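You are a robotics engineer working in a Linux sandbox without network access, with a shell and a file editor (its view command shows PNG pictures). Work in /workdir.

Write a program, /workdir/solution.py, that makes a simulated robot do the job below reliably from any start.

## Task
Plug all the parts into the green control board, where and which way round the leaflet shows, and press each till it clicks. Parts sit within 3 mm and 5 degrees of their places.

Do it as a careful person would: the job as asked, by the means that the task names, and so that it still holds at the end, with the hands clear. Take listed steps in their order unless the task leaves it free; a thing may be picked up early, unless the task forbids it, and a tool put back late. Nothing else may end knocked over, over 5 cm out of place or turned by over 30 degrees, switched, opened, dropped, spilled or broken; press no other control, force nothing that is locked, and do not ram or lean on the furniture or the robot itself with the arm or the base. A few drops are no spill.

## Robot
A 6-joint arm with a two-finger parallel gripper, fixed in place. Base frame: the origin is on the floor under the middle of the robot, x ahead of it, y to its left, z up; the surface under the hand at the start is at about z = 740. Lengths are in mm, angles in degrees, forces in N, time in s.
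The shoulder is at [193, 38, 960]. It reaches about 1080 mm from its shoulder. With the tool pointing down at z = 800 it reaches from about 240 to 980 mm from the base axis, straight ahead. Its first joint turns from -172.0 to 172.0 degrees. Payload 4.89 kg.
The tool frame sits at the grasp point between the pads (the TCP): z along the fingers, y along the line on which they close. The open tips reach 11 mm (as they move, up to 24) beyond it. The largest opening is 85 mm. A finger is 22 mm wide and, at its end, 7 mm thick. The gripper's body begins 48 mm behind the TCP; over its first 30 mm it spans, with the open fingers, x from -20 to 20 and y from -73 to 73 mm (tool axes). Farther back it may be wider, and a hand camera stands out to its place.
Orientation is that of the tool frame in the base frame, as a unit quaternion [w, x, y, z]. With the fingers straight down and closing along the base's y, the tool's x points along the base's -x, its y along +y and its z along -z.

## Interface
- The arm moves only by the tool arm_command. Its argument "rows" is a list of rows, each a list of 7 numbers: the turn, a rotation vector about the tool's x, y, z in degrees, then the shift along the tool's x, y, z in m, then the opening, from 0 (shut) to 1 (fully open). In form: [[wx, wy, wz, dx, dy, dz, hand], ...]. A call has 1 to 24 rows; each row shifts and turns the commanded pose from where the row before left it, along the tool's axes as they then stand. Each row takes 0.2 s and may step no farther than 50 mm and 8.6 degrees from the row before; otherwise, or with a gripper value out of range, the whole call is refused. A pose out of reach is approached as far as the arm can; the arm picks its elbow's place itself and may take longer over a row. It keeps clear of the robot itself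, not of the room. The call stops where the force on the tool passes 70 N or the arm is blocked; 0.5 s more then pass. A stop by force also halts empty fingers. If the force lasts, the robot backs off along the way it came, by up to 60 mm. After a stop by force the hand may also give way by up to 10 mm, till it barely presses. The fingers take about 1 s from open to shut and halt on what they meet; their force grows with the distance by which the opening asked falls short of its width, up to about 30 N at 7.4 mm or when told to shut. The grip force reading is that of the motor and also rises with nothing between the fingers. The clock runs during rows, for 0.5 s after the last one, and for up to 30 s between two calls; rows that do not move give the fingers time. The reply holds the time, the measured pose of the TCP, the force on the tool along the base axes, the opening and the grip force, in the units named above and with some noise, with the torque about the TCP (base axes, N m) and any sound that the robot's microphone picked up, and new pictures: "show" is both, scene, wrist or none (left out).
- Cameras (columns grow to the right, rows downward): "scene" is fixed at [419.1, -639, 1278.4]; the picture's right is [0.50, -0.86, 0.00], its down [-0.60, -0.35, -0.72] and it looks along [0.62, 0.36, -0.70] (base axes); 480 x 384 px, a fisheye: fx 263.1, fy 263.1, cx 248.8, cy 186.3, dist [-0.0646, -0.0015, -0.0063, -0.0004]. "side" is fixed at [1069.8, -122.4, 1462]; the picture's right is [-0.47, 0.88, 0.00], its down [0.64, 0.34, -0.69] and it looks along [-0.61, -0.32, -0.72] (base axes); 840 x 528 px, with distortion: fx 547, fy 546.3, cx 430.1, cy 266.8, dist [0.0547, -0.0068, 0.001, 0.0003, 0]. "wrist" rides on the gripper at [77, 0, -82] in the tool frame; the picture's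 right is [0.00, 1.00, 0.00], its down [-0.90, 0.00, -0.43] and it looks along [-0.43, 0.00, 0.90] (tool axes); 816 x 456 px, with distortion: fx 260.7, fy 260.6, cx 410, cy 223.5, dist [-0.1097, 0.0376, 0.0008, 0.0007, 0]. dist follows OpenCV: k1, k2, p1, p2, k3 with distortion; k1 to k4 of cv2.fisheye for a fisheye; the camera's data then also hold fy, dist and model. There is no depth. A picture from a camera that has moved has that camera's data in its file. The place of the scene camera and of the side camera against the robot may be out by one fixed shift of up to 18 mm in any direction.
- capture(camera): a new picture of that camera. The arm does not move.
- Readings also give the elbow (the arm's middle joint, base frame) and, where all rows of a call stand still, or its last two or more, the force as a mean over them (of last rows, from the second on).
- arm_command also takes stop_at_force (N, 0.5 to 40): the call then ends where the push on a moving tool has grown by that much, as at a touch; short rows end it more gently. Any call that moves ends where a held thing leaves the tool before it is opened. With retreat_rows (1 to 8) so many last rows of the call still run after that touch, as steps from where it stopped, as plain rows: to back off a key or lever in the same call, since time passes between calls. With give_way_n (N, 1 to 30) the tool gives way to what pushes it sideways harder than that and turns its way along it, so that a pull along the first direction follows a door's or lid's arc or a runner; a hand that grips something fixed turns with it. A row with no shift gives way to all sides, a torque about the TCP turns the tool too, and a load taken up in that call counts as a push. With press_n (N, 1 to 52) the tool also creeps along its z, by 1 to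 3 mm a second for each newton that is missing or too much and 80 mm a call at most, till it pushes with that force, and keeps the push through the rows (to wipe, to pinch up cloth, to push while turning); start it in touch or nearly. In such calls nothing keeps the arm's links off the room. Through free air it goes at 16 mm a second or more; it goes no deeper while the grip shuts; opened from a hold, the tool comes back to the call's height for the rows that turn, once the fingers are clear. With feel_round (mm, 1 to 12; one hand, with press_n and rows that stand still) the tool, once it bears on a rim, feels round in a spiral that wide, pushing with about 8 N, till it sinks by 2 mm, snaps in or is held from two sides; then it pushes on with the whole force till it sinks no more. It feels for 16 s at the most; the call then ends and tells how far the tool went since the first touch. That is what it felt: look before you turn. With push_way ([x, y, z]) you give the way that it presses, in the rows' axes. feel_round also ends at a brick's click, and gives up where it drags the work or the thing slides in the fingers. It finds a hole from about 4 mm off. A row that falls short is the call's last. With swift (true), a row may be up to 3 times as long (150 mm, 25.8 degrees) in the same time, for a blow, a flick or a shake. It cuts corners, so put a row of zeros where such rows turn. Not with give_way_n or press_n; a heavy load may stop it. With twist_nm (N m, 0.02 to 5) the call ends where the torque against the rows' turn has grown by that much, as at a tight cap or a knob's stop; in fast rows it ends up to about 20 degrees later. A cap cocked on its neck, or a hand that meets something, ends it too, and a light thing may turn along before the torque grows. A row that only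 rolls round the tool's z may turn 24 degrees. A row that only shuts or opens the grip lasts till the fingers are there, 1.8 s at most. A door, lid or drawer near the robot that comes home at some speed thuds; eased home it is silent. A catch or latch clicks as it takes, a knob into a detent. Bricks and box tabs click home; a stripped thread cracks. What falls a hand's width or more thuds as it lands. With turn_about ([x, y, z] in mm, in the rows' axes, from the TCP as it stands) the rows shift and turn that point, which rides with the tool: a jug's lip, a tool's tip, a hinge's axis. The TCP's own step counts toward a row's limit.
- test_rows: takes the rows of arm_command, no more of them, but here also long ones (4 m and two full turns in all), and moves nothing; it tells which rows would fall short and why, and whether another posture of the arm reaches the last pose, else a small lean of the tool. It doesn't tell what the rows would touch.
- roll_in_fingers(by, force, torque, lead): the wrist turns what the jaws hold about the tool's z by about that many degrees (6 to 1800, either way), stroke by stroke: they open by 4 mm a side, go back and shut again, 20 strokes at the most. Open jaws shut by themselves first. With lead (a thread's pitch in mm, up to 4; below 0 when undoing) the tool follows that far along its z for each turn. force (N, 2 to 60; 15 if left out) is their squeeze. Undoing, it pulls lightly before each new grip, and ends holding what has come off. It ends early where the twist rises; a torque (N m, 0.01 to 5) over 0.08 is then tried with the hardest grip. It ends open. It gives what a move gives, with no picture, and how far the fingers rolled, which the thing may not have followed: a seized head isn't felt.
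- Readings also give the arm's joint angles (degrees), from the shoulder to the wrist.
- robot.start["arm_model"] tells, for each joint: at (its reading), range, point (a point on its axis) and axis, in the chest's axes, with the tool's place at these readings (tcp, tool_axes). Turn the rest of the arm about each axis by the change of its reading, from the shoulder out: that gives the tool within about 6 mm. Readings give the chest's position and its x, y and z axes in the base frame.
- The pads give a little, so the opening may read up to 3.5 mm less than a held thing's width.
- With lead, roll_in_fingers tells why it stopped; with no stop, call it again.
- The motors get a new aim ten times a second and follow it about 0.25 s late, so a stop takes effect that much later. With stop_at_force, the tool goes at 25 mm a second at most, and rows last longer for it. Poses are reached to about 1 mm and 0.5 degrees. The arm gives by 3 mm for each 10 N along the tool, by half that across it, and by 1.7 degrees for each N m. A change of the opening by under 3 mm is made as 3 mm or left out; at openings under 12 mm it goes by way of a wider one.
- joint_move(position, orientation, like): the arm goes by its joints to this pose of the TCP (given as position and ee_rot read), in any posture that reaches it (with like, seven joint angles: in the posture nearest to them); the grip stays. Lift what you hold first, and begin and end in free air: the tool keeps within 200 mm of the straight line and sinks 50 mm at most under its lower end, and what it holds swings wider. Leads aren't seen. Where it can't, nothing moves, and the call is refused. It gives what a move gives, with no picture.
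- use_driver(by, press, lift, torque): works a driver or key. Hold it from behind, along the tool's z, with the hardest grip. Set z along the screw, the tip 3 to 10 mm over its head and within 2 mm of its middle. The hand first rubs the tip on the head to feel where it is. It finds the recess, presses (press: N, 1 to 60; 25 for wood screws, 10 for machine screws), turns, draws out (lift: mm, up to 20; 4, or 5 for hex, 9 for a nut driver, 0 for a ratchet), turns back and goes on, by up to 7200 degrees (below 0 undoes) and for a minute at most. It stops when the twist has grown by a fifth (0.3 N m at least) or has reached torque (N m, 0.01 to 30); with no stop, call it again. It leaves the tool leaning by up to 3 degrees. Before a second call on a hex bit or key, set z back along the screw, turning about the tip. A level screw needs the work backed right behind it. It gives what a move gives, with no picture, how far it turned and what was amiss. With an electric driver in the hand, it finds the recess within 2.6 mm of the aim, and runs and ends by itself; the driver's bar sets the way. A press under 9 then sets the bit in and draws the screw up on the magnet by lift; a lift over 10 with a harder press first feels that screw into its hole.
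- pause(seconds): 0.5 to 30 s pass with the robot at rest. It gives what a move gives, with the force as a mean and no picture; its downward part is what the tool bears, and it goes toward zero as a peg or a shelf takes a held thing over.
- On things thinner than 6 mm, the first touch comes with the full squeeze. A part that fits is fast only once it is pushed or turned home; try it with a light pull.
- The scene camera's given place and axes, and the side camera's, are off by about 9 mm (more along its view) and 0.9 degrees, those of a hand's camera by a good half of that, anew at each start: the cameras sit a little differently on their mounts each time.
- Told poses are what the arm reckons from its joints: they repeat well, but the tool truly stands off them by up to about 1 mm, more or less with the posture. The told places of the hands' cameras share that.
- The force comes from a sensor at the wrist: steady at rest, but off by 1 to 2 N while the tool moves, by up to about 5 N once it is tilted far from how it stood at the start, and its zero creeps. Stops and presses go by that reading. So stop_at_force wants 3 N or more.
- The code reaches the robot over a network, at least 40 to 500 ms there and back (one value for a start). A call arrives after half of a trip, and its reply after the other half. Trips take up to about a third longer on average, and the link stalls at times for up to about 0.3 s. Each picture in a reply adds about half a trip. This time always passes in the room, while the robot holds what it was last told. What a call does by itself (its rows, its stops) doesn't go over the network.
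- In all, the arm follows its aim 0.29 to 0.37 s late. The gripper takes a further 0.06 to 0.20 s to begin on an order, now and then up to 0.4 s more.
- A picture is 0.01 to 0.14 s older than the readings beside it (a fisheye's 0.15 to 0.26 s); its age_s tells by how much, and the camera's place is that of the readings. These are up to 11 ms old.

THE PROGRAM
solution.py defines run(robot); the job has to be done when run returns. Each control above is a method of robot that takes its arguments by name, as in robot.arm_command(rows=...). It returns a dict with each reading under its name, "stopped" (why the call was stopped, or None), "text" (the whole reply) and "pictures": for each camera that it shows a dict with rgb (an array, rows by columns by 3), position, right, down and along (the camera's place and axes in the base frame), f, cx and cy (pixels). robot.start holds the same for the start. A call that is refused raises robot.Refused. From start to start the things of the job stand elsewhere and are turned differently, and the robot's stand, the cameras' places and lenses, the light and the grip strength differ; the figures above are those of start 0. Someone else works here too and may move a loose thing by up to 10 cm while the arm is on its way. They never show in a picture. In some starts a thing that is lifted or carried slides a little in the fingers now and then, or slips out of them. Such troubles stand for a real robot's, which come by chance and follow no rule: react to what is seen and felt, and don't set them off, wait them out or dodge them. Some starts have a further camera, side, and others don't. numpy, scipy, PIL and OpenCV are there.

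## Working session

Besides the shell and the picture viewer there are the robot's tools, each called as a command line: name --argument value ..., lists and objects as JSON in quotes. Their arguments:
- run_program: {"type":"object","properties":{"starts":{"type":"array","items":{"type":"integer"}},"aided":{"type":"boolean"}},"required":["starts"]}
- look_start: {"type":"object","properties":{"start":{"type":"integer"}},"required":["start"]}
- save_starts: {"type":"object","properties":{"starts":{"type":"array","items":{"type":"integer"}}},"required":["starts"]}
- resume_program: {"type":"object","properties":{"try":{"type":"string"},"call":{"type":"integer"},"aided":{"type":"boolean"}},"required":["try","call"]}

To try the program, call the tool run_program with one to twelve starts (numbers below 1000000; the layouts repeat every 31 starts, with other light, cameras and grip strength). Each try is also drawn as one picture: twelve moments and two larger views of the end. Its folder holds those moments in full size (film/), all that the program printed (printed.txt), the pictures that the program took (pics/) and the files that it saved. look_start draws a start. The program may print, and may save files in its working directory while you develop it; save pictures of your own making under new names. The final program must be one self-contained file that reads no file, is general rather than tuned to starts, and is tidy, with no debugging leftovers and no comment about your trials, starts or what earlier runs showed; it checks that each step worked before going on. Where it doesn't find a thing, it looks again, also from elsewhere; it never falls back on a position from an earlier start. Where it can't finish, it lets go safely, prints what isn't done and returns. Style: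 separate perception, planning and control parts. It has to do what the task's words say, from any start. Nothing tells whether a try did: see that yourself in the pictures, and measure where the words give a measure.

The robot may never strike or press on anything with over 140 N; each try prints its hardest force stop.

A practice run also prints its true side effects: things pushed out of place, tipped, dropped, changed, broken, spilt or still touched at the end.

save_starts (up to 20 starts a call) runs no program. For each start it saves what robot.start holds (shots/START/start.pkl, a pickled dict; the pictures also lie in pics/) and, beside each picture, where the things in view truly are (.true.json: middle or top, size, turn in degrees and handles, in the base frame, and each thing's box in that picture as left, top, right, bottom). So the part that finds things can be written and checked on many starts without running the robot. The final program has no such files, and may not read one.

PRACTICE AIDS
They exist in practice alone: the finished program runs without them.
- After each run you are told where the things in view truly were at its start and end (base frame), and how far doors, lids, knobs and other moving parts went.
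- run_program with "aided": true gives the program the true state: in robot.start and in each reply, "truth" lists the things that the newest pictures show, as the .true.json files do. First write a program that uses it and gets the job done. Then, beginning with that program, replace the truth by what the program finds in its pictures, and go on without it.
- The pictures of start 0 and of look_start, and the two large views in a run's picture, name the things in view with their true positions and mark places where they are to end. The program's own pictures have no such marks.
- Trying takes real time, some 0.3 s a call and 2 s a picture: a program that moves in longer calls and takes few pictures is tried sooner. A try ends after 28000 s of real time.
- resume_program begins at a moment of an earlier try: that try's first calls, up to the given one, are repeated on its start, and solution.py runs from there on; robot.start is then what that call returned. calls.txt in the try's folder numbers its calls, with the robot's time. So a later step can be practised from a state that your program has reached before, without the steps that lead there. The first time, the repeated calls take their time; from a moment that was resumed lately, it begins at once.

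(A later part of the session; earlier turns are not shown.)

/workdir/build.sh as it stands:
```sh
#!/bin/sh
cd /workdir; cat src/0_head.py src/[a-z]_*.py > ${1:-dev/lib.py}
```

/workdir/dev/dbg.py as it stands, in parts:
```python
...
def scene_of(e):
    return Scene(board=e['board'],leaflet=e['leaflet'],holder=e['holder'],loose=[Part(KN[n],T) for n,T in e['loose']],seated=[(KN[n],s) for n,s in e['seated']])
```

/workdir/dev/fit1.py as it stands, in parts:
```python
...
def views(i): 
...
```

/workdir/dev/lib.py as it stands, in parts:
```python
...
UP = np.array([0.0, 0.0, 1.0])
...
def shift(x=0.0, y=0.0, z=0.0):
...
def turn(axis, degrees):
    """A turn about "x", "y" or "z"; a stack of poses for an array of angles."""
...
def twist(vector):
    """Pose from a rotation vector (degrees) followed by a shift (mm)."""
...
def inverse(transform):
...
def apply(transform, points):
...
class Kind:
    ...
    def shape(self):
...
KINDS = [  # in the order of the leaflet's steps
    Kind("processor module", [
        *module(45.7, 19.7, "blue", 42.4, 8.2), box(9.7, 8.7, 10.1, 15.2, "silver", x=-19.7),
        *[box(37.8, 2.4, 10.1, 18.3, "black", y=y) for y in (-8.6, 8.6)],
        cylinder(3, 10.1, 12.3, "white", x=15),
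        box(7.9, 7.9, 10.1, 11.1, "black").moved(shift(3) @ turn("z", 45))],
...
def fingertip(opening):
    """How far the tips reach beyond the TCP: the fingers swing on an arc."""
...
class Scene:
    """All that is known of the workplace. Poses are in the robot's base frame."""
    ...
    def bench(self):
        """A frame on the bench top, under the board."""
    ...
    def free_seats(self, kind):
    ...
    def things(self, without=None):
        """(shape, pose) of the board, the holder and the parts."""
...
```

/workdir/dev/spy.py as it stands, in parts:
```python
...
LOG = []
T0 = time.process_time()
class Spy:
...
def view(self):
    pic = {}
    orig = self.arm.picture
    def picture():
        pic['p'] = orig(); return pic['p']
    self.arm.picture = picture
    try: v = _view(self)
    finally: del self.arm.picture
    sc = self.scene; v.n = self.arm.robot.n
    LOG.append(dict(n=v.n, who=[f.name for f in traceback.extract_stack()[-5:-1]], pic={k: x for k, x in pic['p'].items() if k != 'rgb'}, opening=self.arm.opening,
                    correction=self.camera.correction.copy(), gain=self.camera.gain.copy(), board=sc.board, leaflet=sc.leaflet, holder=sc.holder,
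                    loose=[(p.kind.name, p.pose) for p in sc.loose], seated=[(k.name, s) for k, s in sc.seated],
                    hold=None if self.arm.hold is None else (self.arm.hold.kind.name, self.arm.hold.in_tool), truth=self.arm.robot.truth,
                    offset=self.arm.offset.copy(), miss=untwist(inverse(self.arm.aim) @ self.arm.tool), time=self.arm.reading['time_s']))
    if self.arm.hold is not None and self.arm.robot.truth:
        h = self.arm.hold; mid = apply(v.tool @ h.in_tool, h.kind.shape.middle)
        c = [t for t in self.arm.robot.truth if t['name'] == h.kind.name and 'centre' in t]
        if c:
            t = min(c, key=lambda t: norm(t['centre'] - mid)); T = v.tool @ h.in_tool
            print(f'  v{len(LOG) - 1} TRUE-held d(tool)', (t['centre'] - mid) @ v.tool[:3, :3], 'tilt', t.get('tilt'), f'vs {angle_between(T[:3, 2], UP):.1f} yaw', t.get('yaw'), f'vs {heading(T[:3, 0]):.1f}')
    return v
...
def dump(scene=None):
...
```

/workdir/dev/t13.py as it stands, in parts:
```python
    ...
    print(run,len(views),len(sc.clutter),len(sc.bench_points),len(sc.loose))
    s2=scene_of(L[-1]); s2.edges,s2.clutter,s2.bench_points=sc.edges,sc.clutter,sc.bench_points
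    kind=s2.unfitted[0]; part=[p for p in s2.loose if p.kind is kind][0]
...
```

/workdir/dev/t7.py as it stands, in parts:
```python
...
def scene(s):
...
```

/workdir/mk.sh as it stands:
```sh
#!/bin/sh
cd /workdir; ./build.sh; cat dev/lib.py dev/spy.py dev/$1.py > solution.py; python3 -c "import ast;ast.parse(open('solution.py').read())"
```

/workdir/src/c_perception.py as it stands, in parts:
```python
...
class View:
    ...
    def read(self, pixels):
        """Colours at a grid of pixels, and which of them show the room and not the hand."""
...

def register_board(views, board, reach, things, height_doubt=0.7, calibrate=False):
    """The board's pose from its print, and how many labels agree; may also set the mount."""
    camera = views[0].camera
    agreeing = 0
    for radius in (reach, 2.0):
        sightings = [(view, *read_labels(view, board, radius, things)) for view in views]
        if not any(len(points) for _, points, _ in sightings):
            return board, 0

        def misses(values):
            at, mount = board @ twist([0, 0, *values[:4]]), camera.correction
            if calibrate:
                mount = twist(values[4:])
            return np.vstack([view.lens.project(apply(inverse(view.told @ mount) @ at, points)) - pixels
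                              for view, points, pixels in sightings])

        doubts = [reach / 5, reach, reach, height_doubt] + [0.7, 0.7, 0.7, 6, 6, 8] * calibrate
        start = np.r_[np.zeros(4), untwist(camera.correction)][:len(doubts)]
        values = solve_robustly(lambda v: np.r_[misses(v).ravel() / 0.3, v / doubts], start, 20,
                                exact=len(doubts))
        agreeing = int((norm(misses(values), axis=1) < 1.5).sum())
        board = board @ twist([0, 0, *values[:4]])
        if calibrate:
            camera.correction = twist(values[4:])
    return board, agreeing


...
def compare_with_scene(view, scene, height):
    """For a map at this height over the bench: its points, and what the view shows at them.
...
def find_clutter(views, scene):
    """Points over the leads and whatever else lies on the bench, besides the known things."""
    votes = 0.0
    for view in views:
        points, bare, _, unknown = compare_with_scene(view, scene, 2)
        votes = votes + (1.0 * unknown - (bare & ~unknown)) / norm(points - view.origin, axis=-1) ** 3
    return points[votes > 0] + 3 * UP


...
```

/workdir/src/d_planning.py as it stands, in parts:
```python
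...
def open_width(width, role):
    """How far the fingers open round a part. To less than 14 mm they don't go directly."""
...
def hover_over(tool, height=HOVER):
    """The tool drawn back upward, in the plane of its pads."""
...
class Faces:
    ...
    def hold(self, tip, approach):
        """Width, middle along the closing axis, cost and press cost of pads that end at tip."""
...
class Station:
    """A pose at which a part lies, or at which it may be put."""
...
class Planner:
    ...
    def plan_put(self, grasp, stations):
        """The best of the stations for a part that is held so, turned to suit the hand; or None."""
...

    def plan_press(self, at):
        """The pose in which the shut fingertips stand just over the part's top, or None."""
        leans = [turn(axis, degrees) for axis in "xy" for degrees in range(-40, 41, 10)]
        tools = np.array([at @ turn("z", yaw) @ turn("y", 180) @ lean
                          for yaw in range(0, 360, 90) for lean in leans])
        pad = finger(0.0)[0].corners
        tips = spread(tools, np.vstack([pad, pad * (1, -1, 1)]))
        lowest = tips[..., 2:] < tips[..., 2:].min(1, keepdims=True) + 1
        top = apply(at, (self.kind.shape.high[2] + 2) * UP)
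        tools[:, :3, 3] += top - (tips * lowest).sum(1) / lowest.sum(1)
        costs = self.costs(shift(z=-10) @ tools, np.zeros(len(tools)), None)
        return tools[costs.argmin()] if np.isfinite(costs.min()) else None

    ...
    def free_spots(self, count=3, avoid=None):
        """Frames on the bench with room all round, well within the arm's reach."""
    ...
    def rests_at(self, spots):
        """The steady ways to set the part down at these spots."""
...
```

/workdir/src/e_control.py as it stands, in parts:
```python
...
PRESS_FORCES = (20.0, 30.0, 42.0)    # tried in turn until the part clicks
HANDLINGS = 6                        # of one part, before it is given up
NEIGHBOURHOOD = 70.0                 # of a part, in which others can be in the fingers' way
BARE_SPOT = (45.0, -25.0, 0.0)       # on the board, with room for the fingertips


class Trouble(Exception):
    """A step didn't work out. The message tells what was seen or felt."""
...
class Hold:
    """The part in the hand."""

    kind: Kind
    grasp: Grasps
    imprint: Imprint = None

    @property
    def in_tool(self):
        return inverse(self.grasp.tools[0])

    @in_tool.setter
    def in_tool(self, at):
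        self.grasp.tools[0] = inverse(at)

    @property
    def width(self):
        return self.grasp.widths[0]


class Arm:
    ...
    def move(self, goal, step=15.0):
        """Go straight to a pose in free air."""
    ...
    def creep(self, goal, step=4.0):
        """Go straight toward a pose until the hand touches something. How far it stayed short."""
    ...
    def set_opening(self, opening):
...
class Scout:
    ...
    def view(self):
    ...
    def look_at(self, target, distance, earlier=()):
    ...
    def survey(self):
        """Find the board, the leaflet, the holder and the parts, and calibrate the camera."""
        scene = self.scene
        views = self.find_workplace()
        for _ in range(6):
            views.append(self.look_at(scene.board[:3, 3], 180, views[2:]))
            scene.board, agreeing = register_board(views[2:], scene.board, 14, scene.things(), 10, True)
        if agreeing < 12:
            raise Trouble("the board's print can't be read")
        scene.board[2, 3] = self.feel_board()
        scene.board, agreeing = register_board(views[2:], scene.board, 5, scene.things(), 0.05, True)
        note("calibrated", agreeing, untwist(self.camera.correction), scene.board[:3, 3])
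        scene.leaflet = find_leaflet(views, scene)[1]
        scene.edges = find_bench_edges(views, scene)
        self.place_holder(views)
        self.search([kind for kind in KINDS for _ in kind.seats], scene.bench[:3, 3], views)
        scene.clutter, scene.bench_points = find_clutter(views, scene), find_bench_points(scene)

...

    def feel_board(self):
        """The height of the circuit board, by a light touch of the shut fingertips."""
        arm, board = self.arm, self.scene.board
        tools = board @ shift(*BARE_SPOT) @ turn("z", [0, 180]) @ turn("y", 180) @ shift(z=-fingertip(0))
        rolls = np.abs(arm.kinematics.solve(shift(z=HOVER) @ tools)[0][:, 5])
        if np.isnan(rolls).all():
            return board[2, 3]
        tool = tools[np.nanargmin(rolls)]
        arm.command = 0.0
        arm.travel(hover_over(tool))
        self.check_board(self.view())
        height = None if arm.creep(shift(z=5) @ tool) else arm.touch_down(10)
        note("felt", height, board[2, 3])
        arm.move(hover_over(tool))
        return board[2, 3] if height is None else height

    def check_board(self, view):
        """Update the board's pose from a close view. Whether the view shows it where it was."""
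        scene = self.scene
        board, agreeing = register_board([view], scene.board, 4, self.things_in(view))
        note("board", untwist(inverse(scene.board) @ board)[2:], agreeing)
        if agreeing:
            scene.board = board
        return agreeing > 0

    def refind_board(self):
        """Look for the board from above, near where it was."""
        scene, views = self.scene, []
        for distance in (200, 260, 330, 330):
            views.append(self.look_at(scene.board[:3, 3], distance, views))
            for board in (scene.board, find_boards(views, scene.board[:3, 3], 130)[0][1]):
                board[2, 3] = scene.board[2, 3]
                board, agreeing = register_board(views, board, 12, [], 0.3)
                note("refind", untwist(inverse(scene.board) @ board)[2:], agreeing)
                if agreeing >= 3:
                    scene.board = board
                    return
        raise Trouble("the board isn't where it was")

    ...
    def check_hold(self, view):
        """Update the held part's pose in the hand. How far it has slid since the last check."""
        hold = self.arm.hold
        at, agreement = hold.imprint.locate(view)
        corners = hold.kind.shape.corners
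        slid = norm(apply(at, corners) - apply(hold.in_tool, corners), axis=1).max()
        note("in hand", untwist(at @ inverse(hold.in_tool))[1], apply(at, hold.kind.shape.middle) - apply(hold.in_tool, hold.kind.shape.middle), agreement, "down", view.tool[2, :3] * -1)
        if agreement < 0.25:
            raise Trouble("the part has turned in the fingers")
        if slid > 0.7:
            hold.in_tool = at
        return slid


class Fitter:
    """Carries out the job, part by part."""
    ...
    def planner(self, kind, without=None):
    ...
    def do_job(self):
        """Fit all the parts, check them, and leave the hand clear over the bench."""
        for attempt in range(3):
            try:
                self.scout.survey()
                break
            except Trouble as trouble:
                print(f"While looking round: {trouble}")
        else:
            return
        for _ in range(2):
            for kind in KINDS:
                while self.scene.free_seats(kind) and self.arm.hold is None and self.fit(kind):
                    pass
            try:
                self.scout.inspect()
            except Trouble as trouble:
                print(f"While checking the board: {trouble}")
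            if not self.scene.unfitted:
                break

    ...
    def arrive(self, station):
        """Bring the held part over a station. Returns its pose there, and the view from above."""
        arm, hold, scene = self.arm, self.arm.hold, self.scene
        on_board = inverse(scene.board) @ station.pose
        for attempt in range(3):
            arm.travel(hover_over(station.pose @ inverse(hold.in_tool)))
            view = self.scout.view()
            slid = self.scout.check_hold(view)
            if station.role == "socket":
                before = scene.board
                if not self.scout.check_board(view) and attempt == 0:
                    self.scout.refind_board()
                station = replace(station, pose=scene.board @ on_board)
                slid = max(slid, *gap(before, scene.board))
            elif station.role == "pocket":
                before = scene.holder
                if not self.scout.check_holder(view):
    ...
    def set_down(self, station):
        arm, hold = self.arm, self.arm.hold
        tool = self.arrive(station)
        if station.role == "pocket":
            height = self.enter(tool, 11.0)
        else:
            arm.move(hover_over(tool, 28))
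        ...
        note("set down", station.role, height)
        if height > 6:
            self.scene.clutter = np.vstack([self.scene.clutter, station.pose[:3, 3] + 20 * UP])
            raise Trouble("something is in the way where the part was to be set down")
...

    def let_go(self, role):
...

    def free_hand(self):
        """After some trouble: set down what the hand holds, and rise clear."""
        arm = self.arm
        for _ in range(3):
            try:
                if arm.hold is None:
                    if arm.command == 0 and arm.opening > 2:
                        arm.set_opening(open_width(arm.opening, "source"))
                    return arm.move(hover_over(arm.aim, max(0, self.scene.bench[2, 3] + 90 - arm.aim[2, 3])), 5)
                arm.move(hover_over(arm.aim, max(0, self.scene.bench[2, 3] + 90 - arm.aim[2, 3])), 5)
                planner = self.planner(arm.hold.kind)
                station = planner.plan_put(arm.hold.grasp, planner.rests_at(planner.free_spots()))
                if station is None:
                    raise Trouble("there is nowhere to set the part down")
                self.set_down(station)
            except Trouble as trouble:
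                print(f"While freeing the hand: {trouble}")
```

View /workdir/pics/m.png

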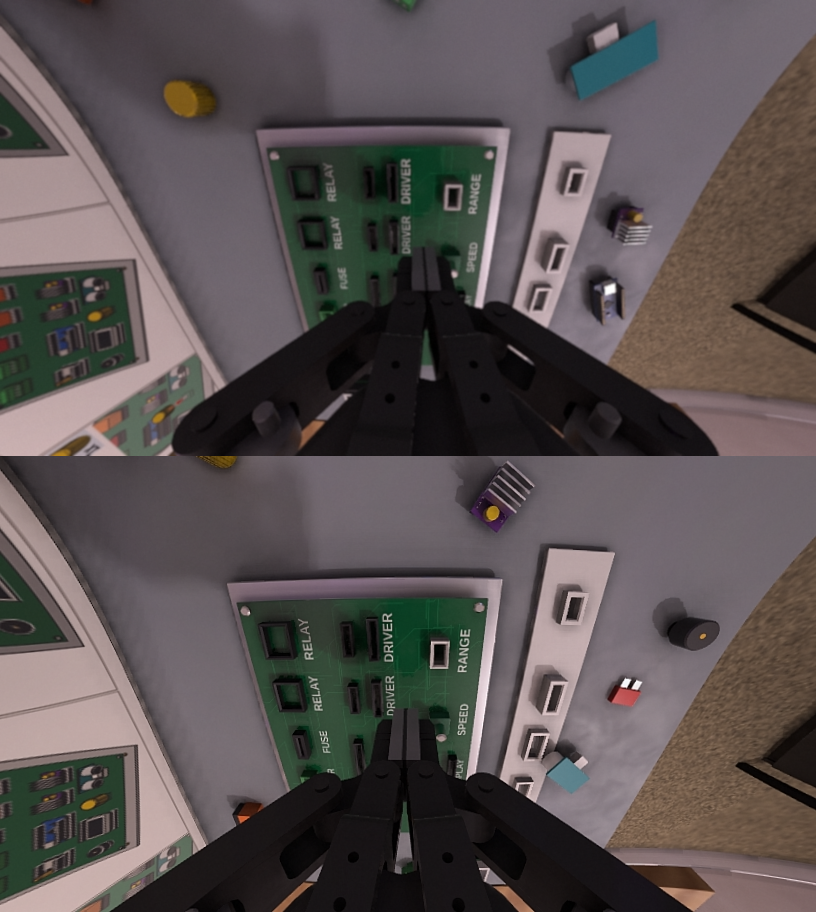

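```bash
cd /workdir && python3 - <<'EOF'
import re
p='src/e_control.py'; s=open(p).read()
a=s.index('    def feel_board(self):'); b=s.index('    def check_board(self, view):')
s=s[:a]+s[b:]
s=s.replace("BARE_SPOT = (45.0, -25.0, 0.0)       # on the board, with room for the fingertips\n","")
s=s.replace("""        for _ in range(6):
            views.append(self.look_at(scene.board[:3, 3], 180, views[2:]))
            scene.board, agreeing = register_board(views[2:], scene.board, 14, scene.things(), 10, True)
        if agreeing < 12:
            raise Trouble("the board's print can't be read")
        scene.board[2, 3] = self.feel_board()
        scene.board, agreeing = register_board(views[2:], scene.board, 5, scene.things(), 0.05, True)
""","""        for distance in (180, 180, 180, 180, 150, 150, 150):
            views.append(self.look_at(scene.board[:3, 3], distance, views[2:]))
            scene.board, agreeing = register_board(views[2:], scene.board, 14, scene.things(), True)
        if agreeing < 20:
            raise Trouble("the board's print can't be read")
""")
s=s.replace("""                board[2, 3] = scene.board[2, 3]
                board, agreeing = register_board(views, board, 12, [], 0.3)""","""                board[2, 3] = scene.board[2, 3]
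                board, agreeing = register_board(views, board, 12, [])""")
s=s.replace("HANDLINGS = 6 ","HANDLINGS = 8 ")
open(p,'w').write(s)
p='src/c_perception.py'; s=open(p).read()
s=s.replace('''def register_board(views, board, reach, things, height_doubt=0.7, calibrate=False):
    """The board's pose from its print, and how many labels agree; may also set the mount."""
    camera = views[0].camera
    agreeing = 0
''','''def register_board(views, board, reach, things, calibrate=False):
    """The board's pose from its print, and how many labels agree.

    To calibrate is to find the board's height and the camera's mount as well.
    """
    camera, height = views[0].camera, board[2, 3]
''')
s=s.replace('''        if not any(len(points) for _, points, _ in sightings):
            return board, 0
''','''        agreeing = sum(len(points) for _, points, _ in sightings)
        if not agreeing:
            break
''')
s=s.replace("doubts = [reach / 5, reach, reach, height_doubt] + [0.7, 0.7, 0.7, 6, 6, 8] * calibrate",
"doubts = [reach / 5, reach, reach] + ([10, 0.7, 0.7, 0.7, 6, 6, 8] if calibrate else [0.7])")
s=s.replace('''            camera.correction = twist(values[4:])
    return board, agreeing
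''','''            camera.correction, height = twist(values[4:]), board[2, 3]
    return shift(z=height - board[2, 3]) @ board, agreeing
''')
s=s.replace('''        points, bare, _, unknown = compare_with_scene(view, scene, 2)
        votes = votes + (1.0 * unknown - (bare & ~unknown)) / norm(points - view.origin, axis=-1) ** 3
''','''        points, bare, known, unknown = compare_with_scene(view, scene, 2)
        unknown &= cv2.dilate(np.uint8(known), np.ones((7, 7), np.uint8)) == 0
        votes = votes + (1.0 * unknown - (bare & ~unknown)) / norm(points - view.origin, axis=-1) ** 3
''')
open(p,'w').write(s)
EOF
./build.sh; sed -i 's/^    s2=scene_of(L\[-1\]);/    s2=scene_of(L[-1]); s2.board[2,3]=sc.board[2,3];/' dev/t13.py; python3 dev/t13.py 014_start0 014_start3 014_start5 014_start1 2>&1 | tail -20
```

```text
014_start0 11 4586 569 13
radio module [ 631.76 -294.6   750.14] [0. 1. 0.] [array([ 437.56, -503.13]), array([ 547.62, -414.19]), array([ 804.38, -413.17]), array([ 490.27, -315.39])]
usable 2179 0.17282386979115383
True 5.281696557998657
014_start3 10 3284 453 13
radio module [294.08 785.27 749.29] [0. 1. 0.] [array([390.63, 845.6 ]), array([345.91, 485.56])]
usable 644 0.2619917132938858
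True 1.6454808712005615
014_start5 16 3834 557 14
relay [ 505.16 -691.51  747.71] [0. 1. 0.] [array([ 459.49, -451.73]), array([ 490.42, -601.54]), array([ 833.93, -359.4 ]), array([ 610.79, -660.79])]
usable 5896 0.1815498824853638
True 16.165732622146606
014_start1 12 5486 564 13
Traceback (most recent call last):
  File "/workdir/dev/t13.py", line 13, in <module>
    kind=s2.unfitted[0]; part=[p for p in s2.loose if p.kind is kind][0]
         ~~~~~~~~~~~^^^
IndexError: list index out of range
```

```bash
cd /workdir && python3 - <<'EOF'
p='src/e_control.py'; s=open(p).read()
s=s.replace('''    imprint: Imprint = None
''','''    imprint: Imprint = None          # None once it isn't known how the part sits in the fingers
''')
s=s.replace('''        if agreement < 0.25:
            raise Trouble("the part has turned in the fingers")
''','''        if agreement < 0.25:
            hold.imprint = None
            raise Trouble("the part has turned in the fingers")
''')
s=s.replace("            slid = self.scout.check_hold(view)\n","            slid = self.scout.check_hold(view) if hold.imprint else 0.0\n")
s=s.replace("        if height > 6:\n","        if height > 6 and hold.imprint:\n")
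a=s.index('    def free_hand(self):')
s=s[:a]+'''    def free_hand(self):
        """After some trouble: rise clear, and set down what the hand holds."""
        arm = self.arm
        for _ in range(4):
            try:
                if arm.hold is None and arm.command == 0 and arm.opening > 2:
                    arm.set_opening(open_width(arm.opening, "source"))
                arm.move(hover_over(arm.aim, max(0, self.scene.bench[2, 3] + 70 - arm.aim[2, 3])), 5)
                if arm.hold is not None:
                    station = self.planner(arm.hold.kind).plan_put_away(arm.hold.grasp)
                    if station is None:
                        raise Trouble("there is nowhere to set the part down")
                    self.set_down(station)
                return
            except Trouble as trouble:
                print(f"While freeing the hand: {trouble}")

    def withdraw(self):
        """Leave the hand empty and open, well over the bench."""
        arm = self.arm
        try:
            if arm.hold is not None:
                arm.creep(shift(z=self.scene.bench[2, 3] - arm.aim[2, 3]) @ arm.aim)
                self.let_go("bench")
            self.scout.look_at(self.scene.board[:3, 3], 300)
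        except Trouble as trouble:
            print(f"While withdrawing: {trouble}")


def run(robot):
    fitter = Fitter(robot)
    fitter.do_job()
    fitter.withdraw()
    missing = [kind.name for kind in KINDS for _ in fitter.scene.free_seats(kind)]
    print(f"Not plugged in: {', '.join(missing)}." if missing else "All the parts are plugged in.")
'''
s=s.replace('"""Fit all the parts, check them, and leave the hand clear over the bench."""','"""Fit all the parts in the leaflet\'s order, and check them."""')
open(p,'w').write(s)
p='src/d_planning.py'; s=open(p).read()
s=s.replace('''    def plan_press(self, at):''','''    def plan_put_away(self, grasp):
        """A place on the bench for a part that is held so; if need be, one where it tips over."""
        spots, in_tool = self.free_spots(), inverse(grasp.tools[0])
        lowest = max(apply(in_tool, self.kind.shape.corners)[:, 2].max(), fingertip(grasp.widths[0]) + 1)
        upright = [Station(spot @ turn("z", yaw) @ turn("y", 180) @ shift(z=-lowest) @ in_tool, "bench", 20)
                   for spot, yaw in product(spots, range(0, 360, 45))]
        return self.plan_put(grasp, self.rests_at(spots) + upright)

    def plan_press(self, at):''')
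open(p,'w').write(s)
EOF
cat > dev/m_all.py <<'EOF'
_fit = Fitter.fit
def fit(self, kind):
    print('==', kind.name, 'call', self.arm.robot.n, 't', self.arm.reading['time_s'], 'loose', len(self.scene.loose), 'cpu', round(time.process_time() - T0))
    if not _fit(self, kind): raise SystemExit
    return True
Fitter.fit = fit
_run = run
def run(robot):
    try: _run(Spy(robot))
    except SystemExit: print('GAVE UP')
    finally:
        print(' ' * 3000)
        dump(); print('DONE', len(LOG[-1]['seated']))
EOF
python3 - <<'EOF'
p='/workdir/dev/spy.py'; s=open(p).read()
s=s.replace("seated=[(k.name, s) for k, s in sc.seated],","seated=[(k.name, s) for k, s in sc.seated], extra=(sc.edges, sc.clutter, sc.bench_points),")
open(p,'w').write(s)
p='/workdir/dev/dbg.py'; s=open(p).read()
s=s.replace("    return Scene(board=","    edges,clutter,bench_points=e.get('extra',([],None,None))\n    return Scene(edges=edges,clutter=clutter,bench_points=bench_points,board=")
open(p,'w').write(s)
EOF
./mk.sh m_all; grep -h "mem MB" runs/014*/printed.txt; free -m; (nohup nice python3 dev/t7.py $(seq 0 30) > /tmp/t7.log 2>&1 &)
```

```text
mem MB 420
mem MB 430
mem MB 439
mem MB 437
               total        used        free      shared  buff/cache   available
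Mem:            3984         372        3391          13         443        3612
Swap:              0           0           0
```

run_program --starts '[0,3,5,10]' --aided true

```text
start 0: the program ran to its end; ended at 937 s after 458 calls; force stops 0; side effects: none; picture: runs/015_start0/film.png
truly, at the start (base frame, mm): carrier board middle [656.0, -517.0, 759.0], turned -173.0 degrees; processor module middle [451.0, -514.0, 749.0], turned 1.0 degrees; motor driver middle [385.0, -300.0, 751.0], turned 58.0 degrees; motor driver middle [448.0, -558.0, 751.0], turned 5.0 degrees; radio module middle [632.0, -294.0, 749.0], turned -60.0 degrees; relay middle [499.0, -564.0, 748.0], turned -149.0 degrees; relay middle [455.0, -349.0, 748.0], turned -121.0 degrees; terminal block middle [425.0, -420.0, 746.0], turned -64.0 degrees; terminal block middle [829.0, -357.0, 746.0], turned -14.0 degrees; blade fuse middle [481.0, -425.0, 743.0], turned 94.0 degrees; display module middle [845.0, -512.0, 749.0], turned 103.0 degrees; buzzer middle [428.0, -298.0, 749.0], turned 80.0 degrees; distance sensor middle [790.0, -291.0, 747.0], turned -137.0 degrees; speed knob middle [462.0, -608.0, 748.0], turned -5.0 degrees; yellow plug middle [180.0, -366.0, 766.0], turned 0.0 degrees; blue plug middle [180.0, -406.0, 766.0], turned 0.0 degrees
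truly, at the end (base frame, mm): carrier board middle [656.0, -516.0, 759.0], turned -173.0 degrees; processor module middle [670.0, -515.0, 767.0], turned -173.0 degrees; motor driver middle [616.0, -521.0, 768.0], turned -173.0 degrees; motor driver middle [578.0, -526.0, 768.0], turned -173.0 degrees; radio module middle [729.0, -507.0, 771.0], turned -173.0 degrees; relay middle [620.0, -569.0, 769.0], turned 7.0 degrees; relay middle [584.0, -574.0, 769.0], turned 7.0 degrees; terminal block middle [697.0, -560.0, 768.0], turned 7.0 degrees; terminal block middle [737.0, -555.0, 768.0], turned 7.0 degrees; blade fuse middle [659.0, -565.0, 767.0], turned 7.0 degrees; display module middle [678.0, -469.0, 767.0], turned -174.0 degrees; buzzer middle [728.0, -461.0, 766.0], turned 47.0 degrees; distance sensor middle [581.0, -480.0, 772.0], turned -173.0 degrees; speed knob middle [628.0, -473.0, 774.0], turned 72.0 degrees; control board leaflet middle [596.0, -742.0, 873.0], turned 177.0 degrees; parts holder middle [640.0, -356.0, 748.0], turned -180.0 degrees
                                                                                                                                                                                                                                                                                                                                                                                                                                                                                                                                                                                                                                                                                                                                                                                                                                                                                                                                                                                                                                                                                                                                                                                                                                                                                                                                                                  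                                                                                                                                                                                                                                                                                                                                                                                                                                                                                                                                                                                                                                                                                                                                                                                                                                                                                                                                                                                                                                                                                                                                                                                                      
mem MB 437
cpu 157
DONE 13

start 3: the program ran to its end; ended at 1004 s after 532 calls; force stops 0; side effects: none; picture: runs/015_start3/film.png
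truly, at the start (base frame, mm): carrier board middle [446.0, 640.0, 759.0], turned -90.0 degrees; processor module middle [445.0, 841.0, 749.0], turned 35.0 degrees; motor driver middle [397.0, 786.0, 751.0], turned -161.0 degrees; motor driver middle [309.0, 443.0, 751.0], turned 6.0 degrees; radio module middle [294.0, 785.0, 749.0], turned -139.0 degrees; relay middle [228.0, 608.0, 748.0], turned 87.0 degrees; relay middle [221.0, 654.0, 748.0], turned -172.0 degrees; terminal block middle [272.0, 500.0, 746.0], turned 22.0 degrees; terminal block middle [245.0, 725.0, 746.0], turned 116.0 degrees; blade fuse middle [286.0, 849.0, 743.0], turned 138.0 degrees; display module middle [225.0, 814.0, 749.0], turned 161.0 degrees; buzzer middle [492.0, 788.0, 749.0], turned -89.0 degrees; distance sensor middle [422.0, 475.0, 747.0], turned 97.0 degrees; speed knob middle [506.0, 465.0, 748.0], turned -26.0 degrees; parts holder middle [306.0, 640.0, 748.0], turned -90.0 degrees; blue lead middle [376.0, 282.0, 748.0]
truly, at the end (base frame, mm): carrier board middle [446.0, 640.0, 759.0], turned -90.0 degrees; processor module middle [446.0, 655.0, 767.0], turned -90.0 degrees; motor driver middle [446.0, 562.0, 768.0], turned -90.0 degrees; motor driver middle [446.0, 600.0, 768.0], turned -90.0 degrees; radio module middle [446.0, 714.0, 771.0], turned -90.0 degrees; relay middle [494.0, 562.0, 769.0], turned 90.0 degrees; relay middle [494.0, 598.0, 769.0], turned 90.0 degrees; terminal block middle [494.0, 716.0, 768.0], turned 90.0 degrees; terminal block middle [494.0, 676.0, 768.0], turned 90.0 degrees; blade fuse middle [494.0, 637.0, 767.0], turned 89.0 degrees; display module middle [402.0, 668.0, 767.0], turned -90.0 degrees; buzzer middle [400.0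, 718.0, 766.0], turned -178.0 degrees; distance sensor middle [400.0, 570.0, 772.0], turned -90.0 degrees; speed knob middle [400.0, 618.0, 774.0], turned 34.0 degrees; control board leaflet middle [676.0, 632.0, 873.0], turned -93.0 degrees; parts holder middle [306.0, 640.0, 748.0], turned -90.0 degrees
                                                                                                                                                                                                                                                                                                                                                                                                                                                                                                                                                                                                                                                                                                                                                                                                                                                                                                                                                                                                                                                                                                                                                                                                                                                                                                                                                                                                                                                                                                                                                                                                                                                                                                                                                                                                                                                                                                                                                                                                                                                                                                                                                                            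                                                                                                                                                                                                                                                                                                                                                                                            
mem MB 440
cpu 158
DONE 13

start 5: the program ran to its end; ended at 1106 s after 507 calls; force stops 0; side effects: none; picture: runs/015_start5/film.png
truly, at the start (base frame, mm): carrier board middle [690.0, -534.0, 759.0], turned -179.0 degrees; processor module middle [717.0, -344.0, 749.0], turned 23.0 degrees; motor driver middle [443.0, -380.0, 751.0], turned -146.0 degrees; motor driver middle [642.0, -355.0, 751.0], turned -176.0 degrees; radio module middle [837.0, -404.0, 749.0], turned 84.0 degrees; relay middle [505.0, -691.0, 748.0], turned 39.0 degrees; relay middle [821.0, -348.0, 748.0], turned -98.0 degrees; terminal block middle [504.0, -523.0, 746.0], turned 59.0 degrees; terminal block middle [489.0, -347.0, 746.0], turned 53.0 degrees; blade fuse middle [899.0, -395.0, 743.0], turned -94.0 degrees; display module middle [845.0, -564.0, 749.0], turned 96.0 degrees; buzzer middle [855.0, -467.0, 749.0], turned -131.0 degrees; distance sensor middle [537.0, -407.0, 747.0], turned 120.0 degrees; speed knob middle [562.0, -653.0, 748.0], turned 16.0 degrees; blue plug middle [230.0, -496.0, 766.0], turned 0.0 degrees; blue plug middle [230.0, -456.0, 766.0], turned 0.0 degrees
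truly, at the end (base frame, mm): carrier board middle [689.0, -534.0, 759.0], turned -179.0 degrees; processor module middle [704.0, -533.0, 767.0], turned -179.0 degrees; motor driver middle [649.0, -534.0, 768.0], turned -179.0 degrees; motor driver middle [611.0, -535.0, 768.0], turned -179.0 degrees; radio module middle [763.0, -533.0, 771.0], turned -179.0 degrees; relay middle [647.0, -582.0, 769.0], turned 0.0 degrees; relay middle [611.0, -583.0, 769.0], turned 1.0 degrees; terminal block middle [725.0, -581.0, 768.0], turned 2.0 degrees; terminal block middle [765.0, -581.0, 768.0], turned 1.0 degrees; blade fuse middle [686.0, -582.0, 767.0], turned 1.0 degrees; display module middle [716.0, -489.0, 767.0], turned -179.0 degrees; buzzer middle [766.0, -487.0, 766.0], turned 161.0 degrees; distance sensor middle [618.0, -489.0, 772.0], turned -179.0 degrees; speed knob middle [666.0, -488.0, 774.0], turned 105.0 degrees; parts holder middle [690.0, -406.0, 748.0], turned -180.0 degrees; control board leaflet middle [672.0, -826.0, 873.0], turned -179.0 degrees
                                                                                                                                                                                                                                                                                                                                                                                                                                                                                                                                                                                                                                                                                                                                                                                                                                                                                                                                                                                                                                                                                                                                                                                                                                                                                                                                                               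                                                                                                                                                                                                                                                                                                                                                                                                                                                                                                                                                                                                                                                                                                                                                                                                                                                                                                                                                                                                                                                                                                                                                                                                         
mem MB 481
cpu 181
DONE 13

start 10: the program ran to its end; ended at 1142 s after 573 calls; force stops 0; side effects: none; picture: runs/015_start10/film.png
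truly, at the start (base frame, mm): carrier board middle [464.0, 673.0, 759.0], turned -106.0 degrees; processor module middle [465.0, 850.0, 749.0], turned -170.0 degrees; motor driver middle [468.0, 457.0, 751.0], turned 76.0 degrees; motor driver middle [420.0, 449.0, 751.0], turned 150.0 degrees; radio module middle [367.0, 842.0, 749.0], turned -166.0 degrees; relay middle [294.0, 450.0, 748.0], turned -21.0 degrees; relay middle [274.0, 493.0, 748.0], turned 2.0 degrees; terminal block middle [218.0, 783.0, 746.0], turned 171.0 degrees; terminal block middle [546.0, 846.0, 746.0], turned -151.0 degrees; blade fuse middle [297.0, 580.0, 748.0], turned 134.0 degrees; display module middle [298.0, 880.0, 749.0], turned -3.0 degrees; buzzer middle [246.0, 867.0, 749.0], turned 141.0 degrees; distance sensor middle [235.0, 611.0, 747.0], turned 108.0 degrees; speed knob middle [556.0, 516.0, 748.0], turned 93.0 degrees; yellow lead middle [296.0, 333.0, 748.0]; parts holder middle [307.0, 689.0, 748.0], turned -96.0 degrees
truly, at the end (base frame, mm): carrier board middle [463.0, 670.0, 759.0], turned -107.0 degrees; processor module middle [467.0, 685.0, 767.0], turned -107.0 degrees; motor driver middle [439.0, 596.0, 768.0], turned -107.0 degrees; motor driver middle [451.0, 632.0, 768.0], turned -108.0 degrees; radio module middle [485.0, 741.0, 771.0], turned -107.0 degrees; relay middle [496.0, 616.0, 769.0], turned 73.0 degrees; relay middle [485.0, 582.0, 769.0], turned 72.0 degrees; terminal block middle [519.0, 691.0, 768.0], turned 72.0 degrees; terminal block middle [531.0, 729.0, 768.0], turned 74.0 degrees; blade fuse middle [508.0, 653.0, 767.0], turned 71.0 degrees; display module middle [429.0, 710.0, 767.0], turned -108.0 degrees; buzzer middle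 [442.0, 759.0, 766.0], turned 61.0 degrees; distance sensor middle [398.0, 617.0, 772.0], turned -106.0 degrees; speed knob middle [412.0, 663.0, 774.0], turned 130.0 degrees; parts holder middle [307.0, 689.0, 748.0], turned -96.0 degrees; control board leaflet middle [711.0, 693.0, 873.0], turned -85.0 degrees
                                                                                                                                                                                                                                                                                                                                                                                                                                                                                                                                                                                                                                                                                                                                                                                                                                                                                                                                                                                                                                                                                                                                                                                                                                                                                                                                                                                                                                                                                                                                                                                                                                                                                                                                                                                                                                                                                                                                                                                                                                                                                                                                                                     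                                                                                                                                                                                                                                                                                                                                                                                                   
mem MB 467
cpu 182
DONE 13
```

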